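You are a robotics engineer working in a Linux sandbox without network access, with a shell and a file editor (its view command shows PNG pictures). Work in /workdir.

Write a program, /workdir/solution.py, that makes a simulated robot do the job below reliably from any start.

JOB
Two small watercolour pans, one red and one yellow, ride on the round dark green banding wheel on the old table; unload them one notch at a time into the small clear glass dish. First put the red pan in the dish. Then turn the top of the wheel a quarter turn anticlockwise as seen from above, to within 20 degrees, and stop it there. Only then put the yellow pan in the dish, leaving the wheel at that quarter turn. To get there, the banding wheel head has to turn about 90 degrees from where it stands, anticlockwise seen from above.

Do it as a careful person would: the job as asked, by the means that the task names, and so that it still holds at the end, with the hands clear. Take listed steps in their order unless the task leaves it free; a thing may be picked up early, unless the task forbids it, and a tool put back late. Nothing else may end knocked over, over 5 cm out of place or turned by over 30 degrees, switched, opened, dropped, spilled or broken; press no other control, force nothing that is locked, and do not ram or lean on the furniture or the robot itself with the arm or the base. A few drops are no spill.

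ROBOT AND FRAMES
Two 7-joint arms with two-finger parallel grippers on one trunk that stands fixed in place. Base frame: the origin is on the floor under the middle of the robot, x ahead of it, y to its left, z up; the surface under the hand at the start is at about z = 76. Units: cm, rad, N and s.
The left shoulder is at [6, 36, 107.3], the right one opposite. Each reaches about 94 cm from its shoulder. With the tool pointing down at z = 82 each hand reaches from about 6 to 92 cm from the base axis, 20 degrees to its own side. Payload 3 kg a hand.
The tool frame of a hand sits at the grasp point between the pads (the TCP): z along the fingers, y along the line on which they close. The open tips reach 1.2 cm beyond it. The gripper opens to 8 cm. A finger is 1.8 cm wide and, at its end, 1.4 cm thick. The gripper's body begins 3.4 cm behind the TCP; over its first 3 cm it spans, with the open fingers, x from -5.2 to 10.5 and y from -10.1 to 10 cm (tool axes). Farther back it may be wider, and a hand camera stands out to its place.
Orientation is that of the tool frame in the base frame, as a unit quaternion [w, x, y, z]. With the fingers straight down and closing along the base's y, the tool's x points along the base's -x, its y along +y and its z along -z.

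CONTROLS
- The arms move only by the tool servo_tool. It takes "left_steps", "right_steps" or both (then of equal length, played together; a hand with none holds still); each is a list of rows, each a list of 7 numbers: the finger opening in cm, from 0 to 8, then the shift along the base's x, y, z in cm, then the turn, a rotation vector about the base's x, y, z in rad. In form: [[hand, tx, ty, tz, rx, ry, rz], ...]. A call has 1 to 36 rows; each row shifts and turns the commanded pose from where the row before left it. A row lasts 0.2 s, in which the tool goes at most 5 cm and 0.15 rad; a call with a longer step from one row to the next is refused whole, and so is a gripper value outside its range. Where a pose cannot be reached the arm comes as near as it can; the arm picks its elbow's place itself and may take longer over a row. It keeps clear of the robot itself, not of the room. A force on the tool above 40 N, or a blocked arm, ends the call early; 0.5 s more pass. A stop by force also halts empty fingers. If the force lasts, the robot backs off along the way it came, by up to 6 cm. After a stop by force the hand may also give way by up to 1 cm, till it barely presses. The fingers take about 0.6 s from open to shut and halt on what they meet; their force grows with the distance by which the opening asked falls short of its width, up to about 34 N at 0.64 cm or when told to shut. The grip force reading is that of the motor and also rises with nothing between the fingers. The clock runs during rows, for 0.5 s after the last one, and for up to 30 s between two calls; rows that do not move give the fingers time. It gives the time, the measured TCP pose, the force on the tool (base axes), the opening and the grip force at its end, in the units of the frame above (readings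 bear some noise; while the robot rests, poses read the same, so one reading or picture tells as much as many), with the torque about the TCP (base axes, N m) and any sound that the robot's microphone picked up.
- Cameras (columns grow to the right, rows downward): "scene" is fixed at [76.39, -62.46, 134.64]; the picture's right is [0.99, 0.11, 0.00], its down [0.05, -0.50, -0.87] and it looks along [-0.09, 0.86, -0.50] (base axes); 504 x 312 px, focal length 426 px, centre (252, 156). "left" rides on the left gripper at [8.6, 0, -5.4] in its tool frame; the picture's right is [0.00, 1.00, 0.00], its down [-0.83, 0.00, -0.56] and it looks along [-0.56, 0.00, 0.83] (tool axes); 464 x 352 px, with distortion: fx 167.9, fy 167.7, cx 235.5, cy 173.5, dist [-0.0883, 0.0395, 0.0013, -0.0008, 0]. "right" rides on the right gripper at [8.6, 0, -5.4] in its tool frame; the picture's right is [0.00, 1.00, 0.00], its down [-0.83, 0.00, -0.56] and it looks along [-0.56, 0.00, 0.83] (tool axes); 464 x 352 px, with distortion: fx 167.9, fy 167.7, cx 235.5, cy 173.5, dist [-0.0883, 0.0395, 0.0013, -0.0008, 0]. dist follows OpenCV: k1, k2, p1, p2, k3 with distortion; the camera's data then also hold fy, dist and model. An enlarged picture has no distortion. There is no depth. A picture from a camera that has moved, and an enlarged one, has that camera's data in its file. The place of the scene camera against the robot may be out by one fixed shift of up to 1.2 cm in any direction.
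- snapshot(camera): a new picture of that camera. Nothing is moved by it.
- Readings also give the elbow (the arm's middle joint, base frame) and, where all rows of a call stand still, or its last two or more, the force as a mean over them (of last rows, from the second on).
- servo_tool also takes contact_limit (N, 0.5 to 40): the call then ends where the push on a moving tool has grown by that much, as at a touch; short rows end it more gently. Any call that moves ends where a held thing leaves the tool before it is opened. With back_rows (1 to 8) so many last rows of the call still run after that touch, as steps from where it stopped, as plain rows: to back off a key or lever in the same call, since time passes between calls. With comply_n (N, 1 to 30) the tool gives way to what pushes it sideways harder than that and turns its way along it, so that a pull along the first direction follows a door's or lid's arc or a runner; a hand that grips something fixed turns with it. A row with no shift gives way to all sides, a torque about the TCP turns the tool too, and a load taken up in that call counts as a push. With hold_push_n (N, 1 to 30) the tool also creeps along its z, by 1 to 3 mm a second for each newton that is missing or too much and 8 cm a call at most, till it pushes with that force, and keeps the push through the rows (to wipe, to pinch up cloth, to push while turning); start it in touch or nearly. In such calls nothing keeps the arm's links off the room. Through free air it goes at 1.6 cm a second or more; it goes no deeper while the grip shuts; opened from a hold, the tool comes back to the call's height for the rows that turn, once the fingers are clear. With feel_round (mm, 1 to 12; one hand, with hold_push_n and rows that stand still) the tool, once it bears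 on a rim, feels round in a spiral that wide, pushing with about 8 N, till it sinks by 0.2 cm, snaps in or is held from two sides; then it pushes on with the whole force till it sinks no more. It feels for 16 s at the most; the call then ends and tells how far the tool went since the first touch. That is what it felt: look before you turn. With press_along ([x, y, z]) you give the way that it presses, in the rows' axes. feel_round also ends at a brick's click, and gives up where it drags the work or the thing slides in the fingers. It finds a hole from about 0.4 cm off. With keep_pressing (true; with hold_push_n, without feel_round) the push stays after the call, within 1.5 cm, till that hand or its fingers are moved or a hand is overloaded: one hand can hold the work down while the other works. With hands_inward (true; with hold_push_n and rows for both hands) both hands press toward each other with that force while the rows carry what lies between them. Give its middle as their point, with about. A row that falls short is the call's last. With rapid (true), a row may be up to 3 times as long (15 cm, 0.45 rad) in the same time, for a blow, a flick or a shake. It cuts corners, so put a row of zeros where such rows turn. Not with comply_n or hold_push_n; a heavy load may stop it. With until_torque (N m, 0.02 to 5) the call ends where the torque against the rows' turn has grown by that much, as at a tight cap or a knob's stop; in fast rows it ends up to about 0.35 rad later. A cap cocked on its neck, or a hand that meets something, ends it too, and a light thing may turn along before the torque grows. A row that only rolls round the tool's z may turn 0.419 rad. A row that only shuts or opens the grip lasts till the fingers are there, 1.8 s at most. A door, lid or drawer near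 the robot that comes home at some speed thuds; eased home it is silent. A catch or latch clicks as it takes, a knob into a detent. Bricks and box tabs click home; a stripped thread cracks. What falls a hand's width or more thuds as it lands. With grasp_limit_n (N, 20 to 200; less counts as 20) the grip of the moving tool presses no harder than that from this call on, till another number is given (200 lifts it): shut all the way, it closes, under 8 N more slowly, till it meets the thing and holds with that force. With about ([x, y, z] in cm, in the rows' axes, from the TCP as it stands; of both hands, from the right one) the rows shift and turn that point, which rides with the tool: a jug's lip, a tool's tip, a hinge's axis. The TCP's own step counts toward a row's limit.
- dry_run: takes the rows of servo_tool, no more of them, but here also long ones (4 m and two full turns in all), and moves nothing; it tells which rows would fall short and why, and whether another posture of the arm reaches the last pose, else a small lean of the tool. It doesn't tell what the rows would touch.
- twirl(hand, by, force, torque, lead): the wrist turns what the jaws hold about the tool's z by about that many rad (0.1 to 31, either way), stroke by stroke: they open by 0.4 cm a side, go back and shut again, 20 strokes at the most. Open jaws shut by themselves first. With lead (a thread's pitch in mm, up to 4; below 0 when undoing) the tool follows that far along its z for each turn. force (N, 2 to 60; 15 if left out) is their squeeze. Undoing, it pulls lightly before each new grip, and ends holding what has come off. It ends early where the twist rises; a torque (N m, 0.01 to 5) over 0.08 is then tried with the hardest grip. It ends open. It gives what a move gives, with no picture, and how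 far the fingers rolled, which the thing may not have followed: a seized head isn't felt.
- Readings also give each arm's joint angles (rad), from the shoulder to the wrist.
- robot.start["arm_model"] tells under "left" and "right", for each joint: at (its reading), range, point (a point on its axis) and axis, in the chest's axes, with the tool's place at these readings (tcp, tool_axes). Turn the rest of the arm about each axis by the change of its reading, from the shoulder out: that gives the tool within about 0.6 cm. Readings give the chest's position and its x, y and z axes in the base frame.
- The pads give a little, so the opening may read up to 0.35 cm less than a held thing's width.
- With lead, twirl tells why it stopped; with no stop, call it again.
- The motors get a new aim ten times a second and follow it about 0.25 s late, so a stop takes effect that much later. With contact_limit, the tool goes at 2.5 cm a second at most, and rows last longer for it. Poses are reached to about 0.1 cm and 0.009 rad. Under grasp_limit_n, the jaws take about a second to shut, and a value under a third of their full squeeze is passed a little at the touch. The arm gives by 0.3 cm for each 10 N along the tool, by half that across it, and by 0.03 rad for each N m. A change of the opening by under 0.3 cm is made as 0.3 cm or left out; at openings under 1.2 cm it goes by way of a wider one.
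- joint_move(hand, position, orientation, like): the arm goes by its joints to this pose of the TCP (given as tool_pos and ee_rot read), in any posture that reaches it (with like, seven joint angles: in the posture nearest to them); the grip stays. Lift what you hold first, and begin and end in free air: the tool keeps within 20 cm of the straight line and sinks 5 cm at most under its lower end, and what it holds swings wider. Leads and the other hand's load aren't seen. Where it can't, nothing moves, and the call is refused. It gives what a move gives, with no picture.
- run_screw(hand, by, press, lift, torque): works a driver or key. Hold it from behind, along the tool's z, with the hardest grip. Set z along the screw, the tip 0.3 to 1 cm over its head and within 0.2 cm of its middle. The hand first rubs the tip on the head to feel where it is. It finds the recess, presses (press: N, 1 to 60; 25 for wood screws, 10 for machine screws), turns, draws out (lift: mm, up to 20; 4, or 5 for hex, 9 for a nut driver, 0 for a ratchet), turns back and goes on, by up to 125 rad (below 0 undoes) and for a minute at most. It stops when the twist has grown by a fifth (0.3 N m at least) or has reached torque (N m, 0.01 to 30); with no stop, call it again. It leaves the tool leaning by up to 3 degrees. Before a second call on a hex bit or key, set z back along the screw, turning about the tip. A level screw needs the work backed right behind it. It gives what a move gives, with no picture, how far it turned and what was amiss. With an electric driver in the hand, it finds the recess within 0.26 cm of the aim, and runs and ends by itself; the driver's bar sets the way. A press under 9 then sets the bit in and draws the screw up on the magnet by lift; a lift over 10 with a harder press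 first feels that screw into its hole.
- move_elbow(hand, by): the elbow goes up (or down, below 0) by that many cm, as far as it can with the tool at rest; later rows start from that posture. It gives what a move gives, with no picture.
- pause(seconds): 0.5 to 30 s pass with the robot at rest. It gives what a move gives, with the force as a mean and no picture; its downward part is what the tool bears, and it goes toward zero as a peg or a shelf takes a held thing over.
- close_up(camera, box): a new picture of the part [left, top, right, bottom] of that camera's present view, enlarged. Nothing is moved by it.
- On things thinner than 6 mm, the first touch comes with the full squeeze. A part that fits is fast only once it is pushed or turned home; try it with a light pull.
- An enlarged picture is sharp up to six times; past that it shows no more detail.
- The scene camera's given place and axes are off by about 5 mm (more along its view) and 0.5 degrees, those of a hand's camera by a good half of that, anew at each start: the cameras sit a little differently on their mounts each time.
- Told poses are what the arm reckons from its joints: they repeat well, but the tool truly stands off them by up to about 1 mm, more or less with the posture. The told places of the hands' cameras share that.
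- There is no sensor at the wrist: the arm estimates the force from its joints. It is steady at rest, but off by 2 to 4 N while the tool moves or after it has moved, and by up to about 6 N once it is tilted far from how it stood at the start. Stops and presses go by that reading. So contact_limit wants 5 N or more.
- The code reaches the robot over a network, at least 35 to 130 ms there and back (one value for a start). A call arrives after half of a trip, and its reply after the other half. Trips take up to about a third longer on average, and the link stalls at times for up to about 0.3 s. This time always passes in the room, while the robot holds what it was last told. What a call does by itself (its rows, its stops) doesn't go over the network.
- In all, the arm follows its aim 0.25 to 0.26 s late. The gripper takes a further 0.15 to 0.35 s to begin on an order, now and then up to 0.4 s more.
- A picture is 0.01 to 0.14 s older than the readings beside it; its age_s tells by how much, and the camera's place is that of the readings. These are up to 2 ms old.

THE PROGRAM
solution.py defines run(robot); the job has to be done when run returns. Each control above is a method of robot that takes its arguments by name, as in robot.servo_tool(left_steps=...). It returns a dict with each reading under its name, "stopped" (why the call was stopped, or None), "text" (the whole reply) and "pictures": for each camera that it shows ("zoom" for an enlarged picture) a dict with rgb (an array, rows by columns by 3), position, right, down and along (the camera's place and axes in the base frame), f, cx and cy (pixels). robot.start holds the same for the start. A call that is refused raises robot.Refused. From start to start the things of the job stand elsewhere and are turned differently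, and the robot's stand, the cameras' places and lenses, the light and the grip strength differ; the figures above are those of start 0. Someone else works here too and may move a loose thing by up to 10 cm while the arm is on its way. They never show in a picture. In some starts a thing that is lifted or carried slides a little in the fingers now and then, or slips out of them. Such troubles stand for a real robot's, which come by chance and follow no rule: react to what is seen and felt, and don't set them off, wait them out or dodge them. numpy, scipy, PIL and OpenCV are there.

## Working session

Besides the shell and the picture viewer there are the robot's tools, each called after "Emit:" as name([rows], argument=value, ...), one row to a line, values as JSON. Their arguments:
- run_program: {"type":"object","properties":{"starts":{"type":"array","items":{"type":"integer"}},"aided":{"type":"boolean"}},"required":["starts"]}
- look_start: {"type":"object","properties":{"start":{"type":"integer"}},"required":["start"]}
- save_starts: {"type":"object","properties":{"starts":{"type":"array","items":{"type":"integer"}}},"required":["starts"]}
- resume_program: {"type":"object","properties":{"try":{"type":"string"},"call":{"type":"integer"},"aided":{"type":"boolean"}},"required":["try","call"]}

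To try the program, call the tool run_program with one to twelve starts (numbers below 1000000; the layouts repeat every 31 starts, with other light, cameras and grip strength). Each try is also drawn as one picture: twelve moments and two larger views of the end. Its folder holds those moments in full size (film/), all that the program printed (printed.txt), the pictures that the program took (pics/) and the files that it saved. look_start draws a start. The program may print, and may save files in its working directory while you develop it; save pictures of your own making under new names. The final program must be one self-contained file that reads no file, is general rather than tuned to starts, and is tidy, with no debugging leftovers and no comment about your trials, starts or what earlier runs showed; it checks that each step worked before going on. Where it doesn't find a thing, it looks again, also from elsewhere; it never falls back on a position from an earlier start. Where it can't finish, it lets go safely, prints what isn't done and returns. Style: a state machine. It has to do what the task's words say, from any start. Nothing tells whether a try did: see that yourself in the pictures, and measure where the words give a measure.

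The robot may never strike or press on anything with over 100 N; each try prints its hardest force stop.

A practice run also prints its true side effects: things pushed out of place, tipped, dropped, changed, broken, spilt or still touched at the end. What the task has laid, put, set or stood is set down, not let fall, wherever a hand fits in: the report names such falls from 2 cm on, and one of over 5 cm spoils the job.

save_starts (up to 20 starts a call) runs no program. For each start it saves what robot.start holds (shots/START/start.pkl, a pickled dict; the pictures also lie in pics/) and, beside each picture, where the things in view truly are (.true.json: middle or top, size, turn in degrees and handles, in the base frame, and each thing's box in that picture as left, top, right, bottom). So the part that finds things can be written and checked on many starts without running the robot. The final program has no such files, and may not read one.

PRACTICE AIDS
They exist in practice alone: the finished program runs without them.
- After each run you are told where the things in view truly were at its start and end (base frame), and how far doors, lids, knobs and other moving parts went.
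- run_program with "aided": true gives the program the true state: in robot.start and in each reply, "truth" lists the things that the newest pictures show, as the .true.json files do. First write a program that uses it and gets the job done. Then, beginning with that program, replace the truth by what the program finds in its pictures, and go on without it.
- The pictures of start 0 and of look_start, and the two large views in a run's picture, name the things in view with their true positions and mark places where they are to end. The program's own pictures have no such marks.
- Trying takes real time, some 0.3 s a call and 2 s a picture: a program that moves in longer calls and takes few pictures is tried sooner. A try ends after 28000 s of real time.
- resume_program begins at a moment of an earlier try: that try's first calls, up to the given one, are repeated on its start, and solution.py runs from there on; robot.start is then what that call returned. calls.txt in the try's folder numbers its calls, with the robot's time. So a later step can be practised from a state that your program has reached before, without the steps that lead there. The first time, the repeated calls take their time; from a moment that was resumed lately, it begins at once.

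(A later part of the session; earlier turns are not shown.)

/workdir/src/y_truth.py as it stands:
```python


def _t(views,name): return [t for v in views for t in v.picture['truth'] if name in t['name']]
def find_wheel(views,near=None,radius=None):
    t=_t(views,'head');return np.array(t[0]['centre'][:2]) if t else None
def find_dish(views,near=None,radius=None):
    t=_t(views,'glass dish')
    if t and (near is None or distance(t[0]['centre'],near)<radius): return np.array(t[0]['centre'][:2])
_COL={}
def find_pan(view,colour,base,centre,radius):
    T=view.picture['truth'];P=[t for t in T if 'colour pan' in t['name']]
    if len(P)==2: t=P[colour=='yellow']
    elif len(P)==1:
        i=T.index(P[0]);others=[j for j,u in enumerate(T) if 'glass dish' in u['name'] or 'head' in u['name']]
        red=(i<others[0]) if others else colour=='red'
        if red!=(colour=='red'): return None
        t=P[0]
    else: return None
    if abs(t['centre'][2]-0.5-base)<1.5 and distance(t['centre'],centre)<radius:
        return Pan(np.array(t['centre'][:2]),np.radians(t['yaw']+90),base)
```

```bash
cd /workdir && ls -la . src && cat mk.sh && wc -l src/* && cat src/a_head.py src/b_view.py
```

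```text
.:
total 168
drwxr-xr-x  9 agent agent  4096 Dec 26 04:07 .
drwxr-xr-x 22 root  root   4096 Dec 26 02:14 ..
drwxr-xr-x  2 agent agent  4096 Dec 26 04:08 __pycache__
-rw-r--r--  1 agent agent  1768 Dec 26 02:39 base.py
-rw-r--r--  1 agent agent  3632 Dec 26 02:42 exp1.py
-rw-r--r--  1 agent agent  2406 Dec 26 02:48 exp2.py
-rw-r--r--  1 agent agent  1884 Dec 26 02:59 exp3.py
-rw-r--r--  1 agent agent   603 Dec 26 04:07 inhand.py
-rwxr-xr-x  1 agent agent   335 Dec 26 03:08 mk.sh
-rw-r--r--  1 agent agent   469 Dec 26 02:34 mont.py
-rw-r--r--  1 agent agent   466 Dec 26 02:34 mont2.py
-rw-r--r--  1 agent agent   467 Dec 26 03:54 mv.py
drwxr-xr-x  2 agent agent  4096 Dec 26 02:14 pics
-rw-r--r--  1 agent agent  1004 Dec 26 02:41 prof.py
-rw-r--r--  1 agent agent  1051 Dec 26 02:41 rect.py
drwxr-xr-x 35 agent agent  4096 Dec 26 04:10 runs
drwxr-xr-x 53 agent agent  4096 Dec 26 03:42 shots
-rw-r--r--  1 agent agent 48907 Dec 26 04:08 solution.py
drwxr-xr-x  2 agent agent  4096 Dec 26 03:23 src
drwxr-xr-x  3 agent agent  4096 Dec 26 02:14 start0
-rw-r--r--  1 agent agent  1751 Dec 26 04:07 summ.py
-rw-r--r--  1 agent agent   581 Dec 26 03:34 t_coarse.py
-rw-r--r--  1 agent agent   915 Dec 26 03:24 t_fine.py
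-rw-r--r--  1 agent agent  1925 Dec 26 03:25 t_pan.py
-rw-r--r--  1 agent agent  1105 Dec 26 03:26 t_pan2.py
-rw-r--r--  1 agent agent  1319 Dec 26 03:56 t_pan3.py
-rw-r--r--  1 agent agent   630 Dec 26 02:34 tab.py
-rw-r--r--  1 agent agent  1258 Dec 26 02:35 tab2.py
-rw-r--r--  1 agent agent  1860 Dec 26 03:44 test_plan.py
drwxr-xr-x  2 agent agent  4096 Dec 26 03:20 v
-rw-r--r--  1 agent agent   949 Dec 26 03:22 vdata.py

src:
total 72
drwxr-xr-x 2 agent agent  4096 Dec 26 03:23 .
drwxr-xr-x 9 agent agent  4096 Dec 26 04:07 ..
-rw-r--r-- 1 agent agent  2594 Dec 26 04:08 a_head.py
-rw-r--r-- 1 agent agent  2166 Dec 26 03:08 b_view.py
-rw-r--r-- 1 agent agent  7517 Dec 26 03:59 b_vision.py
-rw-r--r-- 1 agent agent  8232 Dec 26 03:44 c_plan.py
-rw-r--r-- 1 agent agent  6691 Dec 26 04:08 d_arm.py
-rw-r--r-- 1 agent agent 18856 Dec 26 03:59 e_job.py
-rw-r--r-- 1 agent agent   986 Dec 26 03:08 y_truth.py
-rw-r--r-- 1 agent agent  2851 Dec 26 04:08 z_dev.py
#!/bin/bash
cd /workdir/src
case $1 in
 truth) cat a_head.py b_view.py c_plan.py d_arm.py e_job.py y_truth.py z_dev.py;;
 dev) cat a_head.py b_view.py b_vision.py c_plan.py d_arm.py e_job.py z_dev.py;;
 final) cat a_head.py b_view.py b_vision.py c_plan.py d_arm.py e_job.py;;
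esac > ../solution.py
python3 -m py_compile ../solution.py
   86 src/a_head.py
   45 src/b_view.py
  148 src/b_vision.py
  194 src/c_plan.py
  146 src/d_arm.py
  406 src/e_job.py
   20 src/y_truth.py
   49 src/z_dev.py
 1094 total
"""Unload two watercolour pans from a banding wheel into a glass dish.

The red pan goes first, then the wheel is turned a quarter turn anticlockwise with the
fingertips, then the yellow pan follows. Lengths are in cm, angles in rad, in the base frame.
"""
from collections import Counter
from dataclasses import dataclass, replace

import cv2
import numpy as np
from scipy import ndimage
from scipy.spatial.transform import Rotation

TABLE_Z = 76.0
WHEEL_Z = TABLE_Z + 9.0
WHEEL_RADIUS = 9.15
DISH_FLOOR_Z = TABLE_Z + 0.6
DISH_RIM_Z = TABLE_Z + 4.2
DISH_RADIUS = 5.2
DISH_INSIDE = ((3.3, 3.85, 4.05, 4.3, 4.65), (0.6, 1.1, 1.35, 3.1, 4.2))    # radii, heights
PAN_SIZE = np.array([3.2, 2.2, 1.0])

WORKSPACE = (np.array([75.0, 0.0]), 36.0)       # middle and half side of the square searched
TRAVEL_Z = WHEEL_Z + 4.5
TIP_GAP = 0.08
SPARE_REACH = 0.7
TOUCH_N = 7.0
QUARTER = np.pi / 2


# ---------------------------------------------------------------- geometry

def unit(angle):
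    return np.stack([np.cos(angle), np.sin(angle)], -1)


def wrap(angle, period=2 * np.pi):
    return (angle + period / 2) % period - period / 2


def distance(a, b):
    return np.linalg.norm(np.asarray(a)[..., :2] - np.asarray(b)[..., :2], axis=-1)


def at(xy, z):
    xy = np.asarray(xy, float)[..., :2]
    return np.concatenate([xy, np.broadcast_to(z, xy.shape[:-1])[..., None]], -1)


def about_z(angle):
    return Rotation.from_euler("z", angle).as_matrix()


def tool_axes(yaw, lean=0.0):
    """Fingers down, leaning toward the heading yaw, and closing level across it."""
    return about_z(yaw) @ Rotation.from_euler("y", np.pi - lean).as_matrix()


def lattice(*axes):
    return np.stack(np.meshgrid(*axes, indexing="ij"), -1).reshape(-1, len(axes))


@dataclass
class Pan:
    """A pan at rest: its middle, the heading of its long side and the height it lies on."""
    xy: np.ndarray
    yaw: float
    base: float
    size: np.ndarray = None
    score: float = 0.0
    paint_up: bool = True

    def __post_init__(self):
        if self.size is None:
            self.size = PAN_SIZE

    def gap(self, xy):
        local = np.abs((xy - self.xy) @ about_z(self.yaw)[:2, :2]) - self.size[:2] / 2
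        return np.linalg.norm(np.maximum(local, 0), axis=-1)

    def turned_about(self, centre, angle):
        return replace(self, xy=centre + about_z(angle)[:2, :2] @ (self.xy - centre), yaw=self.yaw + angle)

    def points(self):
        box = lattice(np.linspace(-0.5, 0.5, 5), np.linspace(-0.5, 0.5, 5), (0, 1)) * self.size
        return box @ about_z(self.yaw).T + at(self.xy, self.base)


# ---------------------------------------------------------------- pictures

class View:
    """A picture with its camera's place and lens."""

    def __init__(self, picture):
        self.picture = picture
        self.rgb = picture["rgb"]
        self.position = np.array(picture["position"], float)
        self.axes = np.array([picture["right"], picture["down"], picture["along"]], float).T

    def moved(self, shift, turn):
        right, down, along = (turn @ self.axes).T
        return View(dict(self.picture, position=shift + turn @ self.position,
                         right=right, down=down, along=along))

    def project(self, points):
        """Pixel coordinates; far outside the picture for points that are out of view."""
        lens = self.picture
        local = (np.asarray(points, float) - self.position) @ self.axes
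        x, y = np.moveaxis(local[..., :2] / np.maximum(local[..., 2:], 1e-3), -1, 0)
        x, y = np.clip(x, -3, 3), np.clip(y, -3, 3)
        if lens.get("dist") is not None:
            k1, k2, p1, p2, k3 = lens["dist"]
            r2 = x * x + y * y
            gain = 1 + r2 * (k1 + r2 * (k2 + r2 * k3))
            x, y = (x * gain + 2 * p1 * x * y + p2 * (r2 + 2 * x * x),
                    y * gain + 2 * p2 * x * y + p1 * (r2 + 2 * y * y))
        return np.stack([lens["cx"] + lens["f"] * x, lens["cy"] + lens.get("fy", lens["f"]) * y], -1)


def close_up(robot, name, camera, point, radius):
    """An enlarged view round a point, or the plain view if the point is not in sight."""
    rim = point + at(radius * unit(np.linspace(0, 2 * np.pi, 16)), 0.0)
    pixels = camera.project(rim)
    size = np.array(camera.rgb.shape[1::-1])
    middle = (pixels.min(0) + pixels.max(0)) / 2
    half = size / 2 * np.clip((np.ptp(pixels, axis=0) / size).max(), 1 / 6, 1)
    if (middle < 0).any() or (middle > size).any() or half[0] > 0.45 * size[0]:
        return View(robot.snapshot(camera=name)["pictures"][name])
    middle = np.clip(middle, half, size - half)
    box = [int(round(edge)) for edge in np.r_[middle - half, middle + half]]
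    return View(robot.close_up(camera=name, box=box)["pictures"]["zoom"])
```

```bash
cd /workdir && cat src/b_vision.py src/c_plan.py
```

```text
class TopView:
    """A picture redrawn on a square of a level plane, as one mix of its log colours."""

    CELLS = 400

    def __init__(self, view, centre, half, z, mix):
        self.corner, self.cell = np.asarray(centre)[:2] - half, 2 * half / self.CELLS
        steps = np.arange(self.CELLS) * self.cell
        pixels = view.project(at(self.corner + lattice(steps, steps), z))
        shade = np.log(view.rgb.astype(np.float32) + 6) @ np.float32(mix)
        self.map = cv2.remap(shade, np.float32(pixels).reshape(self.CELLS, self.CELLS, 2), None,
                             cv2.INTER_LINEAR, borderValue=np.nan)

    def blurred(self, sigma):
        seen = np.isfinite(self.map)
        total, weight = (cv2.GaussianBlur(np.float32(layer), (0, 0), max(sigma / self.cell, 0.6))
                         for layer in (np.nan_to_num(self.map), seen))
        return np.where(seen, total / np.maximum(weight, 1e-3), np.nan)

    def edges(self, points, normals, width, contrast):
        """How clearly the shade drops outward at each point, from -1 to 1; 0 where it is unseen."""
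        smooth = self.blurred(width / 2)
        inside, outside = (
            ndimage.map_coordinates(smooth, np.moveaxis(places - self.corner, -1, 0) / self.cell,
                                    order=1, cval=np.nan)
            for places in (points - width * normals, points + width * normals))
        drop = np.nan_to_num(inside - outside)
        return drop / (np.abs(drop) + contrast), drop

    def peaks(self, centre, radius, count):
        """The places near the centre that stand out most from their surroundings."""
        blobs = np.nan_to_num(self.blurred(0.6) - self.blurred(1.8))
        cells = np.argwhere((blobs == ndimage.maximum_filter(blobs, int(1.5 / self.cell))) & (blobs > 0))
        cells = cells[distance(self.corner + cells * self.cell, centre) < radius]
        return self.corner + cells[np.argsort(-blobs[tuple(cells.T)])[:count]] * self.cell


@dataclass
class Round:
    """The look of a round thing: its circles from the top down, and how it differs from the table."""
    radii: tuple
    heights: tuple
    mix: tuple
    contrast: float
    greatest: float

    NORMALS = unit(np.linspace(0, 2 * np.pi, 72, endpoint=False))

    def outline(self, view, trials):
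        """The outline in the plane of the top, for trials of (x, y, apparent size)."""
        eye = view.position
        shrink = (eye[2] - self.heights[0]) / (eye[2] - np.array(self.heights))
        middles = eye[:2] + (trials[:, None, :2] - eye[:2]) * shrink[:, None]
        radii = trials[:, 2:] * shrink * self.radii
        outermost = (middles @ self.NORMALS.T + radii[..., None]).argmax(1)
        rows = np.arange(len(trials))[:, None]
        return middles[rows, outermost] + radii[rows, outermost, None] * self.NORMALS

    def match(self, view, top, trials, width):
        """For each trial, how much of the outline shows as an edge of the right kind."""
        clearness, drop = top.edges(self.outline(view, trials), self.NORMALS, width, self.contrast)
        return (clearness * (np.abs(drop) < self.greatest)).mean(1)

    def search(self, views, centre, half):
        """The best place within a square, from any number of views, and its lead over any other."""
        step = 0.8 if half > 20 else 0.5
        steps = np.arange(-half, half + 0.1, step)
        trials = at(centre + lattice(steps, steps), 1.0)
        tops = [TopView(view, centre, half + self.radii[0] + 3, self.heights[0], self.mix) for view in views]
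        scores = sum(self.match(view, top, trials, step + 0.1) for view, top in zip(views, tops))
        best = trials[np.argmax(scores), :2]
        return best, scores.max() - scores[distance(trials, best) > self.radii[0]].max(initial=0)

    def fit(self, view, centre, half):
        """The apparent (x, y, size) of the thing near a place, or None if it is not there."""
        centre, _ = self.search([view], centre, half)
        top = TopView(view, centre, self.radii[0] + 3, self.heights[0], self.mix)
        best, span = at(centre, 1.0), np.arange(-3, 4)
        for step, width in ((0.25, 0.35), (0.1, 0.2), (0.03, 0.1)):
            trials = best + lattice(span, span, span / self.radii[0] / 2) * step
            scores = self.match(view, top, trials, width)
            best = trials[np.argmax(scores)]
        self.last = scores.max()
        return best if scores.max() > 0.35 else None


WHEEL = Round((WHEEL_RADIUS, WHEEL_RADIUS), (WHEEL_Z, WHEEL_Z - 1.3), (-1.5, 0.5, 0.5), 0.2, np.inf)
DISH = Round((5.16, 4.5, 3.8), (DISH_RIM_Z, TABLE_Z + 1.3, TABLE_Z), (-0.5, 1.0, -0.5), 0.012, 0.11)


@dataclass
class Face:
    """The look of a level rectangle on a pan: its size, its height and how it differs from its border."""
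    size: tuple
    height: float
    mix: tuple
    contrast: float

    SIDES = np.array([(1, 0), (0, 1), (-1, 0), (0, -1)])

    def match(self, top, trials, width):
        """For trials of (x, y, yaw), how well each of the four sides shows."""
        normals = np.repeat(self.SIDES[:, None], 7, axis=1)
        points = (normals + normals[..., ::-1] * np.linspace(-0.8, 0.8, 7)[:, None]) * self.size / 2
        ahead = unit(trials[:, 2])
        turns = np.stack([ahead, ahead[:, ::-1] * (-1, 1)], 1)[:, None]
        clearness, _ = top.edges(trials[:, None, None, :2] + points @ turns, normals @ turns,
                                 width, self.contrast)
        return clearness.mean(2)

    def fits(self, view, base, centre, radius):
        """The likeliest places of this face within a circle, as (weakest side, xy, yaw)."""
        z, span = base + self.height, np.arange(-3, 4)
        for xy in TopView(view, centre, radius + 3, z, self.mix).peaks(centre, radius, 3):
            top = TopView(view, xy, 5.0, z, self.mix)
            best = np.r_[xy, 0.0]
            for step, turns, width in ((0.4, np.arange(0, 180, 15), 0.4), (0.15, 5 * span, 0.22),
                                       (0.06, 2 * span, 0.14), (0.02, 0.6 * span, 0.11)):
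                trials = best + lattice(step * span, step * span, np.radians(turns))
                sides = self.match(top, trials, width)
                winner = np.argmax(sides.mean(1) + sides.min(1))
                best = trials[winner]
            if distance(best, centre) < radius:
                yield sides[winner].min(), best[:2], best[2]


PAINTS = {"red": Face((2.87, 1.87), 1.1, (0.5, -1.0, 0.5), 0.08),
          "yellow": Face((2.87, 1.87), 1.1, (0.0, 1.0, -1.0), 0.08)}

BARE_FACES = [Face(PAN_SIZE[sides], PAN_SIZE[upright], (-0.3, 0.0, 1.3), 0.2)
              for sides, upright in (([0, 1], 2), ([0, 2], 1), ([1, 2], 0))]


def find_pan(view, colour, base, centre, radius):
    """The pan of this colour, lying paint up on the height base within a circle, or None."""
    score, xy, yaw = max(PAINTS[colour].fits(view, base, centre, radius), key=lambda fit: fit[0],
                         default=(0, None, None))
    return Pan(xy, yaw, base, score=score) if score > 0.42 else None


def find_overturned(view, base, centre, radius, others=()):
    """A pan that shows a bare white face upward and is none of the others, or None."""
    pans = [Pan(xy, yaw, base, np.r_[face.size, face.height], score, False)
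            for face in BARE_FACES for score, xy, yaw in face.fits(view, base, centre, radius)
            if score > 0.4 and all(other.gap(xy) > 0.3 for other in others)]
    return max(pans, key=lambda pan: pan.score, default=None)


# ---------------------------------------------------------------- planning

def finger_points(opening):
    points = []
    for z in (1.2, 0.4, -0.4, -1.1, -1.8, -2.6, -3.4):
        thickness = min(2.6, 1.4 + 0.5 * max(0.0, -z - 0.4))
        ys = opening / 2 + np.array([0, thickness / 2, thickness])
        points.append(lattice((-0.9, 0, 0.9), np.r_[ys, -ys], (z,)))
    return np.vstack(points)


def body_points():
    span = np.linspace(-10.2, 10.2, 21)
    narrow = (-2.2, 0, 2.2)
    parts = [lattice((-1.8, 0, 1.8), span, (-3.4,)),
             lattice((-2.3, 2.3), span, (-6.0,)),
             lattice((-3.1, 3.1), span, (-9.0,)),
             lattice((-5.25, -3.0), narrow, (-4.3, -8.0)),
             at(4.6 * unit(np.linspace(0, 2 * np.pi, 16)), -10.0)]
    camera = ((9.4, -4.8), (10.9, -6.9), (7.4, -6.1), (8.4, -5.4), (5.5, -7.4))
    return np.vstack(parts + [lattice((x,), narrow, (z,)) for x, z in camera])


BODY = body_points()


@dataclass
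class Layout:
    """What stands on the table, as a map of heights that a hand must stay above."""
    wheel: np.ndarray
    dish: np.ndarray = None
    pans: tuple = ()

    def height(self, xy, margin):
        on_wheel = distance(xy, self.wheel) < WHEEL_RADIUS + margin
        top = np.where(on_wheel, WHEEL_Z, TABLE_Z)
        if self.dish is not None:
            r = distance(xy, self.dish)
            wall = TABLE_Z + np.interp(r + margin, *DISH_INSIDE)
            top = np.where(r < DISH_RADIUS + margin, np.maximum(top, wall), top)
        for pan in self.pans:
            top = np.where(pan.gap(xy) <= margin, np.maximum(top, pan.base + pan.size[2]), top)
        return top

    def lowest(self, spots, axes, points, margin, above):
        """How low the TCP may come at each spot before these tool points get too near."""
        offsets = points @ axes.T
        tops = self.height(spots[:, None] + offsets[:, :2], margin)
        return (tops + above - offsets[:, 2]).max(1)

    def lowest_hand(self, spots, axes, opening, margin):
        return np.maximum(self.lowest(spots, axes, BODY, 0.9, 0.35),
                          self.lowest(spots, axes, finger_points(opening), margin, 0.0))


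@dataclass
class Move:
    """A planned pose of the hand, with the opening that the fingers have there."""
    position: np.ndarray
    yaw: float
    lean: float
    opening: float
    cost: float
    fall: float = 0.0       # of a release: how far the pan has still to drop
    width: float = 0.0      # of a grasp: the pan's width between the two sides
    across: float = 0.0     # of a grasp: the same along the line on which the fingers close
    skew: float = 0.0       # of a grasp: the angle between the two

    @property
    def axes(self):
        return tool_axes(self.yaw, self.lean)


@dataclass
class Hold:
    """A pan in the fingers: its points and its upward axis in the tool frame, and its size."""
    points: np.ndarray
    up: np.ndarray
    width: float
    height: float


LEANS = np.radians(np.arange(-32, 33, 4))


def tip_depth(lean):
    return 1.2 * np.cos(lean) + 0.9 * abs(np.sin(lean))


def cheapest(moves):
    return min(moves, key=lambda move: move.cost, default=None)


def plan_grasp(arm, pan, layout, wanted_lean=0.0):
    """The best way to take a pan by two opposite sides, or None."""
    ahead = arm.bearing(pan.xy)
    moves = []
    for side in range(4):
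        width = pan.size[side % 2]
        for skew in np.radians([0, -10, 10, -20, 20, -30, 30]):
            yaw = ahead + wrap(pan.yaw + side * QUARTER + skew + QUARTER - ahead)
            if abs(yaw - ahead) > np.radians(95):
                continue
            across = width * np.cos(skew) + pan.size[1 - side % 2] * abs(np.sin(skew))
            for lean in LEANS:
                axes = tool_axes(yaw, lean)
                position = at(pan.xy, pan.base + tip_depth(lean) + TIP_GAP)
                if arm.spare_reach(position, axes) < SPARE_REACH:
                    continue
                for slack in (1.8, 1.3, 0.8):
                    if layout.lowest_hand(pan.xy[None], axes, across + slack, 0.3)[0] <= position[2]:
                        cost = (2 * abs(lean - wanted_lean) + abs(lean) + 0.5 * (yaw - ahead) ** 2
                                + 2 * width * abs(skew) + (1.8 - slack) + 0.3 * abs(width - 2.2))
                        moves.append(Move(position, yaw, lean, across + slack, cost, 0.0, width, across, skew))
                        break
    return cheapest(moves)


def hold_of(pan, grasp, width):
    """The hold that a grasp gives; a pan taken askew comes square as far as the width tells."""
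    squared = width < (grasp.width + grasp.across) / 2
    held = replace(pan, yaw=pan.yaw + grasp.skew * squared)
    return Hold((held.points() - grasp.position) @ grasp.axes, grasp.axes[2], width, pan.size[2])


def plan_release(arm, hold, layout, spots, floor, spot_cost):
    """The pose that brings the held pan lowest and most nearly level over one of the spots."""
    ahead = arm.bearing(spots.mean(0))
    opening = hold.width + 0.5
    moves = []
    for lean in LEANS:
        tilt = np.arccos(np.clip(tool_axes(0, lean)[2] @ hold.up, -1, 1))
        if tilt > np.radians(33):
            continue
        for yaw in ahead + np.radians(np.arange(-80, 81, 10)):
            axes = tool_axes(yaw, lean)
            offsets = hold.points @ axes.T
            tcp = spots - offsets.mean(0)[:2]
            resting = floor - offsets[:, 2].min()
            near = arm.spare_reach(at(tcp, resting), axes) >= SPARE_REACH
            if not near.any():
                continue
            tcp = tcp[near]
            z = np.maximum(layout.lowest_hand(tcp, axes, opening, 0.15),
                           layout.lowest(tcp, axes, hold.points, 0.2, 0.0))
            fall = z + offsets[:, 2].mean() - floor - hold.height / 2
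            cost = (fall + 2 * np.maximum(0, fall - 0.7) + tilt + 0.5 * abs(lean)
                    + 0.3 * (yaw - ahead) ** 2 + spot_cost(spots[near], axes))
            for pan in layout.pans:
                room = pan.gap(tcp[:, None] + offsets[:, :2]).min(1)
                cost += np.interp(room, (0.1, 0.2, 0.5), (1.5, 0.4, 0.0))
            i = np.argmin(cost)
            moves.append(Move(at(tcp[i], z[i]), yaw, lean, opening, cost[i], fall[i]))
    return cheapest(moves)


def plan_dish_release(arm, hold, layout):
    """A place on the dish's floor; in an empty dish, one that leaves room for the next pan."""
    offsets = lattice(*[np.arange(-2.25, 2.26, 0.25)] * 2)
    spots = layout.dish + offsets[distance(offsets, (0, 0)) <= 2.3]
    inside = [pan for pan in layout.pans if distance(pan.xy, layout.dish) < DISH_RADIUS]

    def spot_cost(spots, axes):
        if inside:
            return 0.1 * distance(spots, layout.dish)
        forward = np.array([axes[1, 1], -axes[0, 1]])
        wanted = np.ptp(hold.points[:, 0]) / 2 + 0.3
        return 2.0 * np.abs(min(wanted, 1.8) - (spots - layout.dish) @ forward)

    return plan_release(arm, hold, layout, spots, DISH_FLOOR_Z, spot_cost)


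def plan_turn(arm, layout, angle):
    """Where to set the shut fingers on the wheel so that they can ride round by the angle."""
    ahead = arm.bearing(layout.wheel)
    stages = np.linspace(0, angle, 5)
    moves = []
    for radius, aside, twist in lattice((7.0, 6.0, 5.0), np.radians(np.arange(-90, 91, 10)),
                                        np.radians([0, -15, 15])):
        path = layout.wheel + radius * unit(ahead + np.pi - angle / 2 + aside + stages)
        yaw = ahead - angle / 2 + twist
        room = min((pan.gap(path[0]) for pan in layout.pans), default=9.0)
        for lean in LEANS[LEANS >= 0]:
            z = WHEEL_Z + tip_depth(lean)
            if all(arm.spare_reach(at(xy, z), tool_axes(yaw + stage, lean)) >= SPARE_REACH
                   for xy, stage in zip(path, stages)):
                if layout.lowest_hand(path[:1], tool_axes(yaw, lean), 0, 1.0)[0] <= z + 0.01:
                    cost = (3 * lean + 0.5 * abs(aside) + abs(twist) + 0.3 * (7 - radius)
                            + 0.3 * max(0, 4 - room))
                    moves.append(Move(at(path[0], z), yaw, lean, 0.0, cost))
                break
    return cheapest(moves)
```

```bash
cd /workdir && cat src/d_arm.py src/z_dev.py
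```

```text
# ---------------------------------------------------------------- the arms

STILL = (np.zeros(3), np.zeros(3))


class Arm:
    """One arm with its gripper and its camera."""

    def __init__(self, robot, name):
        self.robot, self.name = robot, name
        self.reading = robot.start
        self.opening = 8.0
        self.mount_error = np.zeros(3)      # of the camera's place, in the tool frame
        model = robot.start["arm_model"][name]
        joints = np.array(model["point"])
        tool_z = np.array(model["axis"][6])
        wrist = np.array(model["tcp"]) - joints[5]
        chest = np.array(robot.start["chest axes"]).T
        self.shoulder = robot.start["chest position"] + chest @ joints[0]
        self.length = np.linalg.norm(joints[3] - joints[0]) + np.linalg.norm(joints[5] - joints[3])
        self.hand_length = abs(wrist @ tool_z)
        self.wrist_offset = np.linalg.norm(np.cross(wrist, tool_z))
        self.camera = View(robot.start["pictures"][name]).moved(-self.position @ self.axes, self.axes.T)

    @property
    def position(self):
        return np.array(self.reading[self.name + "_tool_pos"], float)

    @property
    def axes(self):
        w, x, y, z = self.reading[self.name + "_ee_rot"]
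        return Rotation.from_quat([x, y, z, w]).as_matrix()

    @property
    def width(self):
        return self.reading[self.name + "_width"]

    def bearing(self, xy):
        dx, dy = np.asarray(xy)[:2] - self.shoulder[:2]
        return np.arctan2(dy, dx)

    def spare_reach(self, position, axes):
        """How much further the arm could stretch with the tool in this pose."""
        to_shoulder = self.shoulder - (position - self.hand_length * axes[:, 2])
        along = to_shoulder @ axes[:, 2]
        across = np.linalg.norm(np.cross(to_shoulder, axes[:, 2]), axis=-1)
        return self.length - np.hypot(along, across - self.wrist_offset)

    def servo(self, rows, **options):
        """Play rows of (shift, turn); True if they all ran."""
        opening = float(np.clip(self.opening, 0, 8))
        steps = [[opening, *map(float, shift), *map(float, turn)] for shift, turn in rows]
        for first in range(0, len(steps), 36):
            self.reading = self.robot.servo_tool(**{self.name + "_steps": steps[first:first + 36]},
                                                 **options)
            if self.reading["stopped"]:
                return False
        return True

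    def move(self, position, axes=None, pace=3.0, **options):
        """Go in a straight line, easing in and out; pace is the longest step in cm."""
        shift = np.asarray(position, float) - self.position
        turn = np.zeros(3) if axes is None else Rotation.from_matrix(axes @ self.axes.T).as_rotvec()
        span = max(np.linalg.norm(shift) / pace, np.linalg.norm(turn) / 0.12)
        shares = np.ones(max(1, int(np.ceil(span))))
        if span > 2:
            shares = np.r_[0.3, 0.7, shares[1:], 0.7, 0.3]
        return self.servo([(shift * share, turn * share) for share in shares / shares.sum()], **options)

    def rise(self, z):
        return self.position[2] > z - 0.3 or self.move(at(self.position, z), pace=1.5)

    def travel(self, position, axes, pace=3.0):
        """Go to a pose in free air by way of a height that clears the wheel and its pans."""
        if distance(position, self.position) > 1.5 and not self.rise(TRAVEL_Z):
            return False
        if position[2] < TRAVEL_Z - 0.3 and distance(position, self.position) > 1.5:
            if not self.move(at(position, TRAVEL_Z), axes, pace):
                return False
        return self.move(position, axes, pace)

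    def lower(self, position, axes):
        """Come down softly, correcting the last few millimetres; False on an early touch."""
        free = self.move(position + (0, 0, 0.5), axes, 0.5, contact_limit=TOUCH_N)
        for _ in range(3):
            if free and self.position[2] > position[2] + 0.05:
                free = self.move(position, axes, 0.25, contact_limit=TOUCH_N)
        return free

    def grip(self, opening):
        self.opening = opening
        self.servo([STILL])

    def park(self):
        spot = np.array([42.0, np.sign(self.shoulder[1]) * 36.0, 108.0])
        if np.linalg.norm(spot - self.position) > 3:
            self.rise(TRAVEL_Z + 4)
            self.move(spot, tool_axes(0), 4.0)

    def corrected(self, view):
        return view.moved(self.axes @ self.mount_error, np.eye(3))

    def snapshot(self):
        return self.corrected(View(self.robot.snapshot(camera=self.name)["pictures"][self.name]))

    def close_up(self, point, radius):
        """An enlarged view of the hand camera round a point."""
        camera = self.corrected(self.camera.moved(self.position, self.axes))
        return self.corrected(close_up(self.robot, self.name, camera, point, radius))

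    def look_down(self, point, radius, height=14.0, aside=0.0):
        """Bring the camera above a point, as steeply as the reach allows, and look at it."""
        yaw = self.bearing(point) + aside
        z = max(point[2] + height, TRAVEL_Z)
        for back, lean in lattice(np.arange(0.45 * (z - point[2]) - 2, 30, 2), LEANS[8:12]):
            position, axes = at(point[:2] - back * unit(yaw), z), tool_axes(yaw, lean)
            if self.spare_reach(position, axes) >= SPARE_REACH + 0.5:
                break
        self.travel(position, axes)
        return self.close_up(point, radius)

    def calibrate(self, thing, xy):
        """Look at a round thing from three sides, and find both its place and the camera's.

        A camera that is off on its mount shows the thing shifted, in a way that turns with the
        hand, and at a wrong size. Returns the thing's place, or None if the looks do not agree.
        """
        z = thing.heights[0]
        self.mount_error = np.zeros(3)
        terms, sums = [], []
        for aside in (0.6, -0.6, 0.0):
            view = self.look_down(at(xy, z), thing.radii[0] + 4, aside=aside)
            seen = thing.fit(view, xy, 3.0)
            if seen is None:
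                return None
            terms.append(np.c_[self.axes, -np.eye(3, 2)])
            sums.append((view.position - at(seen, z)) / seen[2] - view.position + (0, 0, z))
        terms, sums = np.vstack(terms), np.concatenate(sums)
        solution = np.linalg.lstsq(terms, sums, rcond=None)[0]
        print("  CAL", self.name, np.round(solution, 2), "res", np.abs(terms @ solution - sums).max().round(2))
        if np.abs(terms @ solution - sums).max() > 0.4 or np.abs(solution[:3]).max() > 2.0:
            return None
        self.mount_error = solution[:3]
        return solution[3:]


# ---- development only
import pickle as _pk, builtins as _bi
_F=open("log.txt","w")
def print(*a):
    _bi.print(*a,file=_F,flush=True)
    if isinstance(a[0],str) and not a[0].startswith((" ","STATE")): _bi.print(*a)
_DROP=(0.0,0.8);_SEED=0
_LOG=[];_TR={}
def _short(T): return [(t['name'][-4:].strip(),t['centre'],t.get('yaw',t.get('now')),t.get('tilt')) for t in T if any(k in t['name'] for k in('colour pan','glass dish','head'))]
class _Spy:
    def __init__(s,robot):
        s._r=robot;s.start=robot.start;s.Refused=robot.Refused;s.last=robot.start;s.state='start'
        s._note(robot.start)
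    def _note(s,r):
        for c,p in r.get('pictures',{}).items():
            p['truth']=r.get('truth');p['state']=s.state;p['cam']=c
            p['tool']={k:s.last[k] for k in s.last if k.endswith(('tool_pos','ee_rot','width'))};p['time']=s.last['time']
            _LOG.append(p)
        if r.get('pictures'): print('  PIC',len(_LOG)-1,_short(r['truth']) if r.get('truth') else '')
    def _fault(s,f,k):
        h='left' if 'left_steps' in k else 'right';rows=k[h+'_steps']
        if _DROP and s.state=='carry' and s.job.colour not in s.dropped and len(rows)>6:
            s.dropped.add(s.job.colour);n=max(1,int(len(rows)*s.rng.uniform(*_DROP)))
            w=s.last[h+'_width']+1.0
            f(**{h+'_steps':rows[:n]+[[w]+r[1:] for r in rows[n:n+3]]+[[w,0,0,0,0,0,0]]*2})
            r=f(**{h+'_steps':[[0,0,0,0,0,0,0]]});r['stopped']='injected drop';return r
        return f(**k)
    def __getattr__(s,n):
        f=getattr(s._r,n)
        def g(**k):
            r=s._fault(f,k) if n=='servo_tool' else f(**k)
            if 'time' in r: s.last=r
            if n=='servo_tool':
                h='left' if 'left_steps' in k else 'right'
                print('  mv',h[0],r['time'],r[h+'_tool_pos'],'w',r[h+'_width'],'F',r[h+'_force'],(r['stopped'] or '')[:110],[(a,b) for a,b in r.items() if 'sound' in a or 'heard' in a or 'short' in a] or '')
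            s._note(r);return r
        return g
_run=run
def run(robot):
    spy=_Spy(robot);job=Job(spy);spy.job=job;spy.dropped=set();spy.rng=np.random.default_rng(int(abs(robot.start['left_tool_pos'][0])*100)+_SEED)
    for n in ('survey','locate','search','grasp','calibrate','place','fetch','carry','pass_on','confirm','turn','finish','give_up','drag','pull_out','recheck'):
        if hasattr(job,n):
            def w(f=getattr(job,n),n=n):
                spy.state=n;print('STATE',n,job.colour,'turned',round(np.degrees(job.turned),1),'wheel',None if job.wheel is None else np.round(job.wheel,2),'dish',None if job.dish is None else np.round(job.dish,2),'pan',job.pan and (np.round(job.pan.xy,2),round(np.degrees(job.pan.yaw)),job.pan.base,round(job.pan.score,2)));return f()
            setattr(job,n,w)
    try: job.run()
    finally: _pk.dump(_LOG,open('views.pkl','wb'))
```

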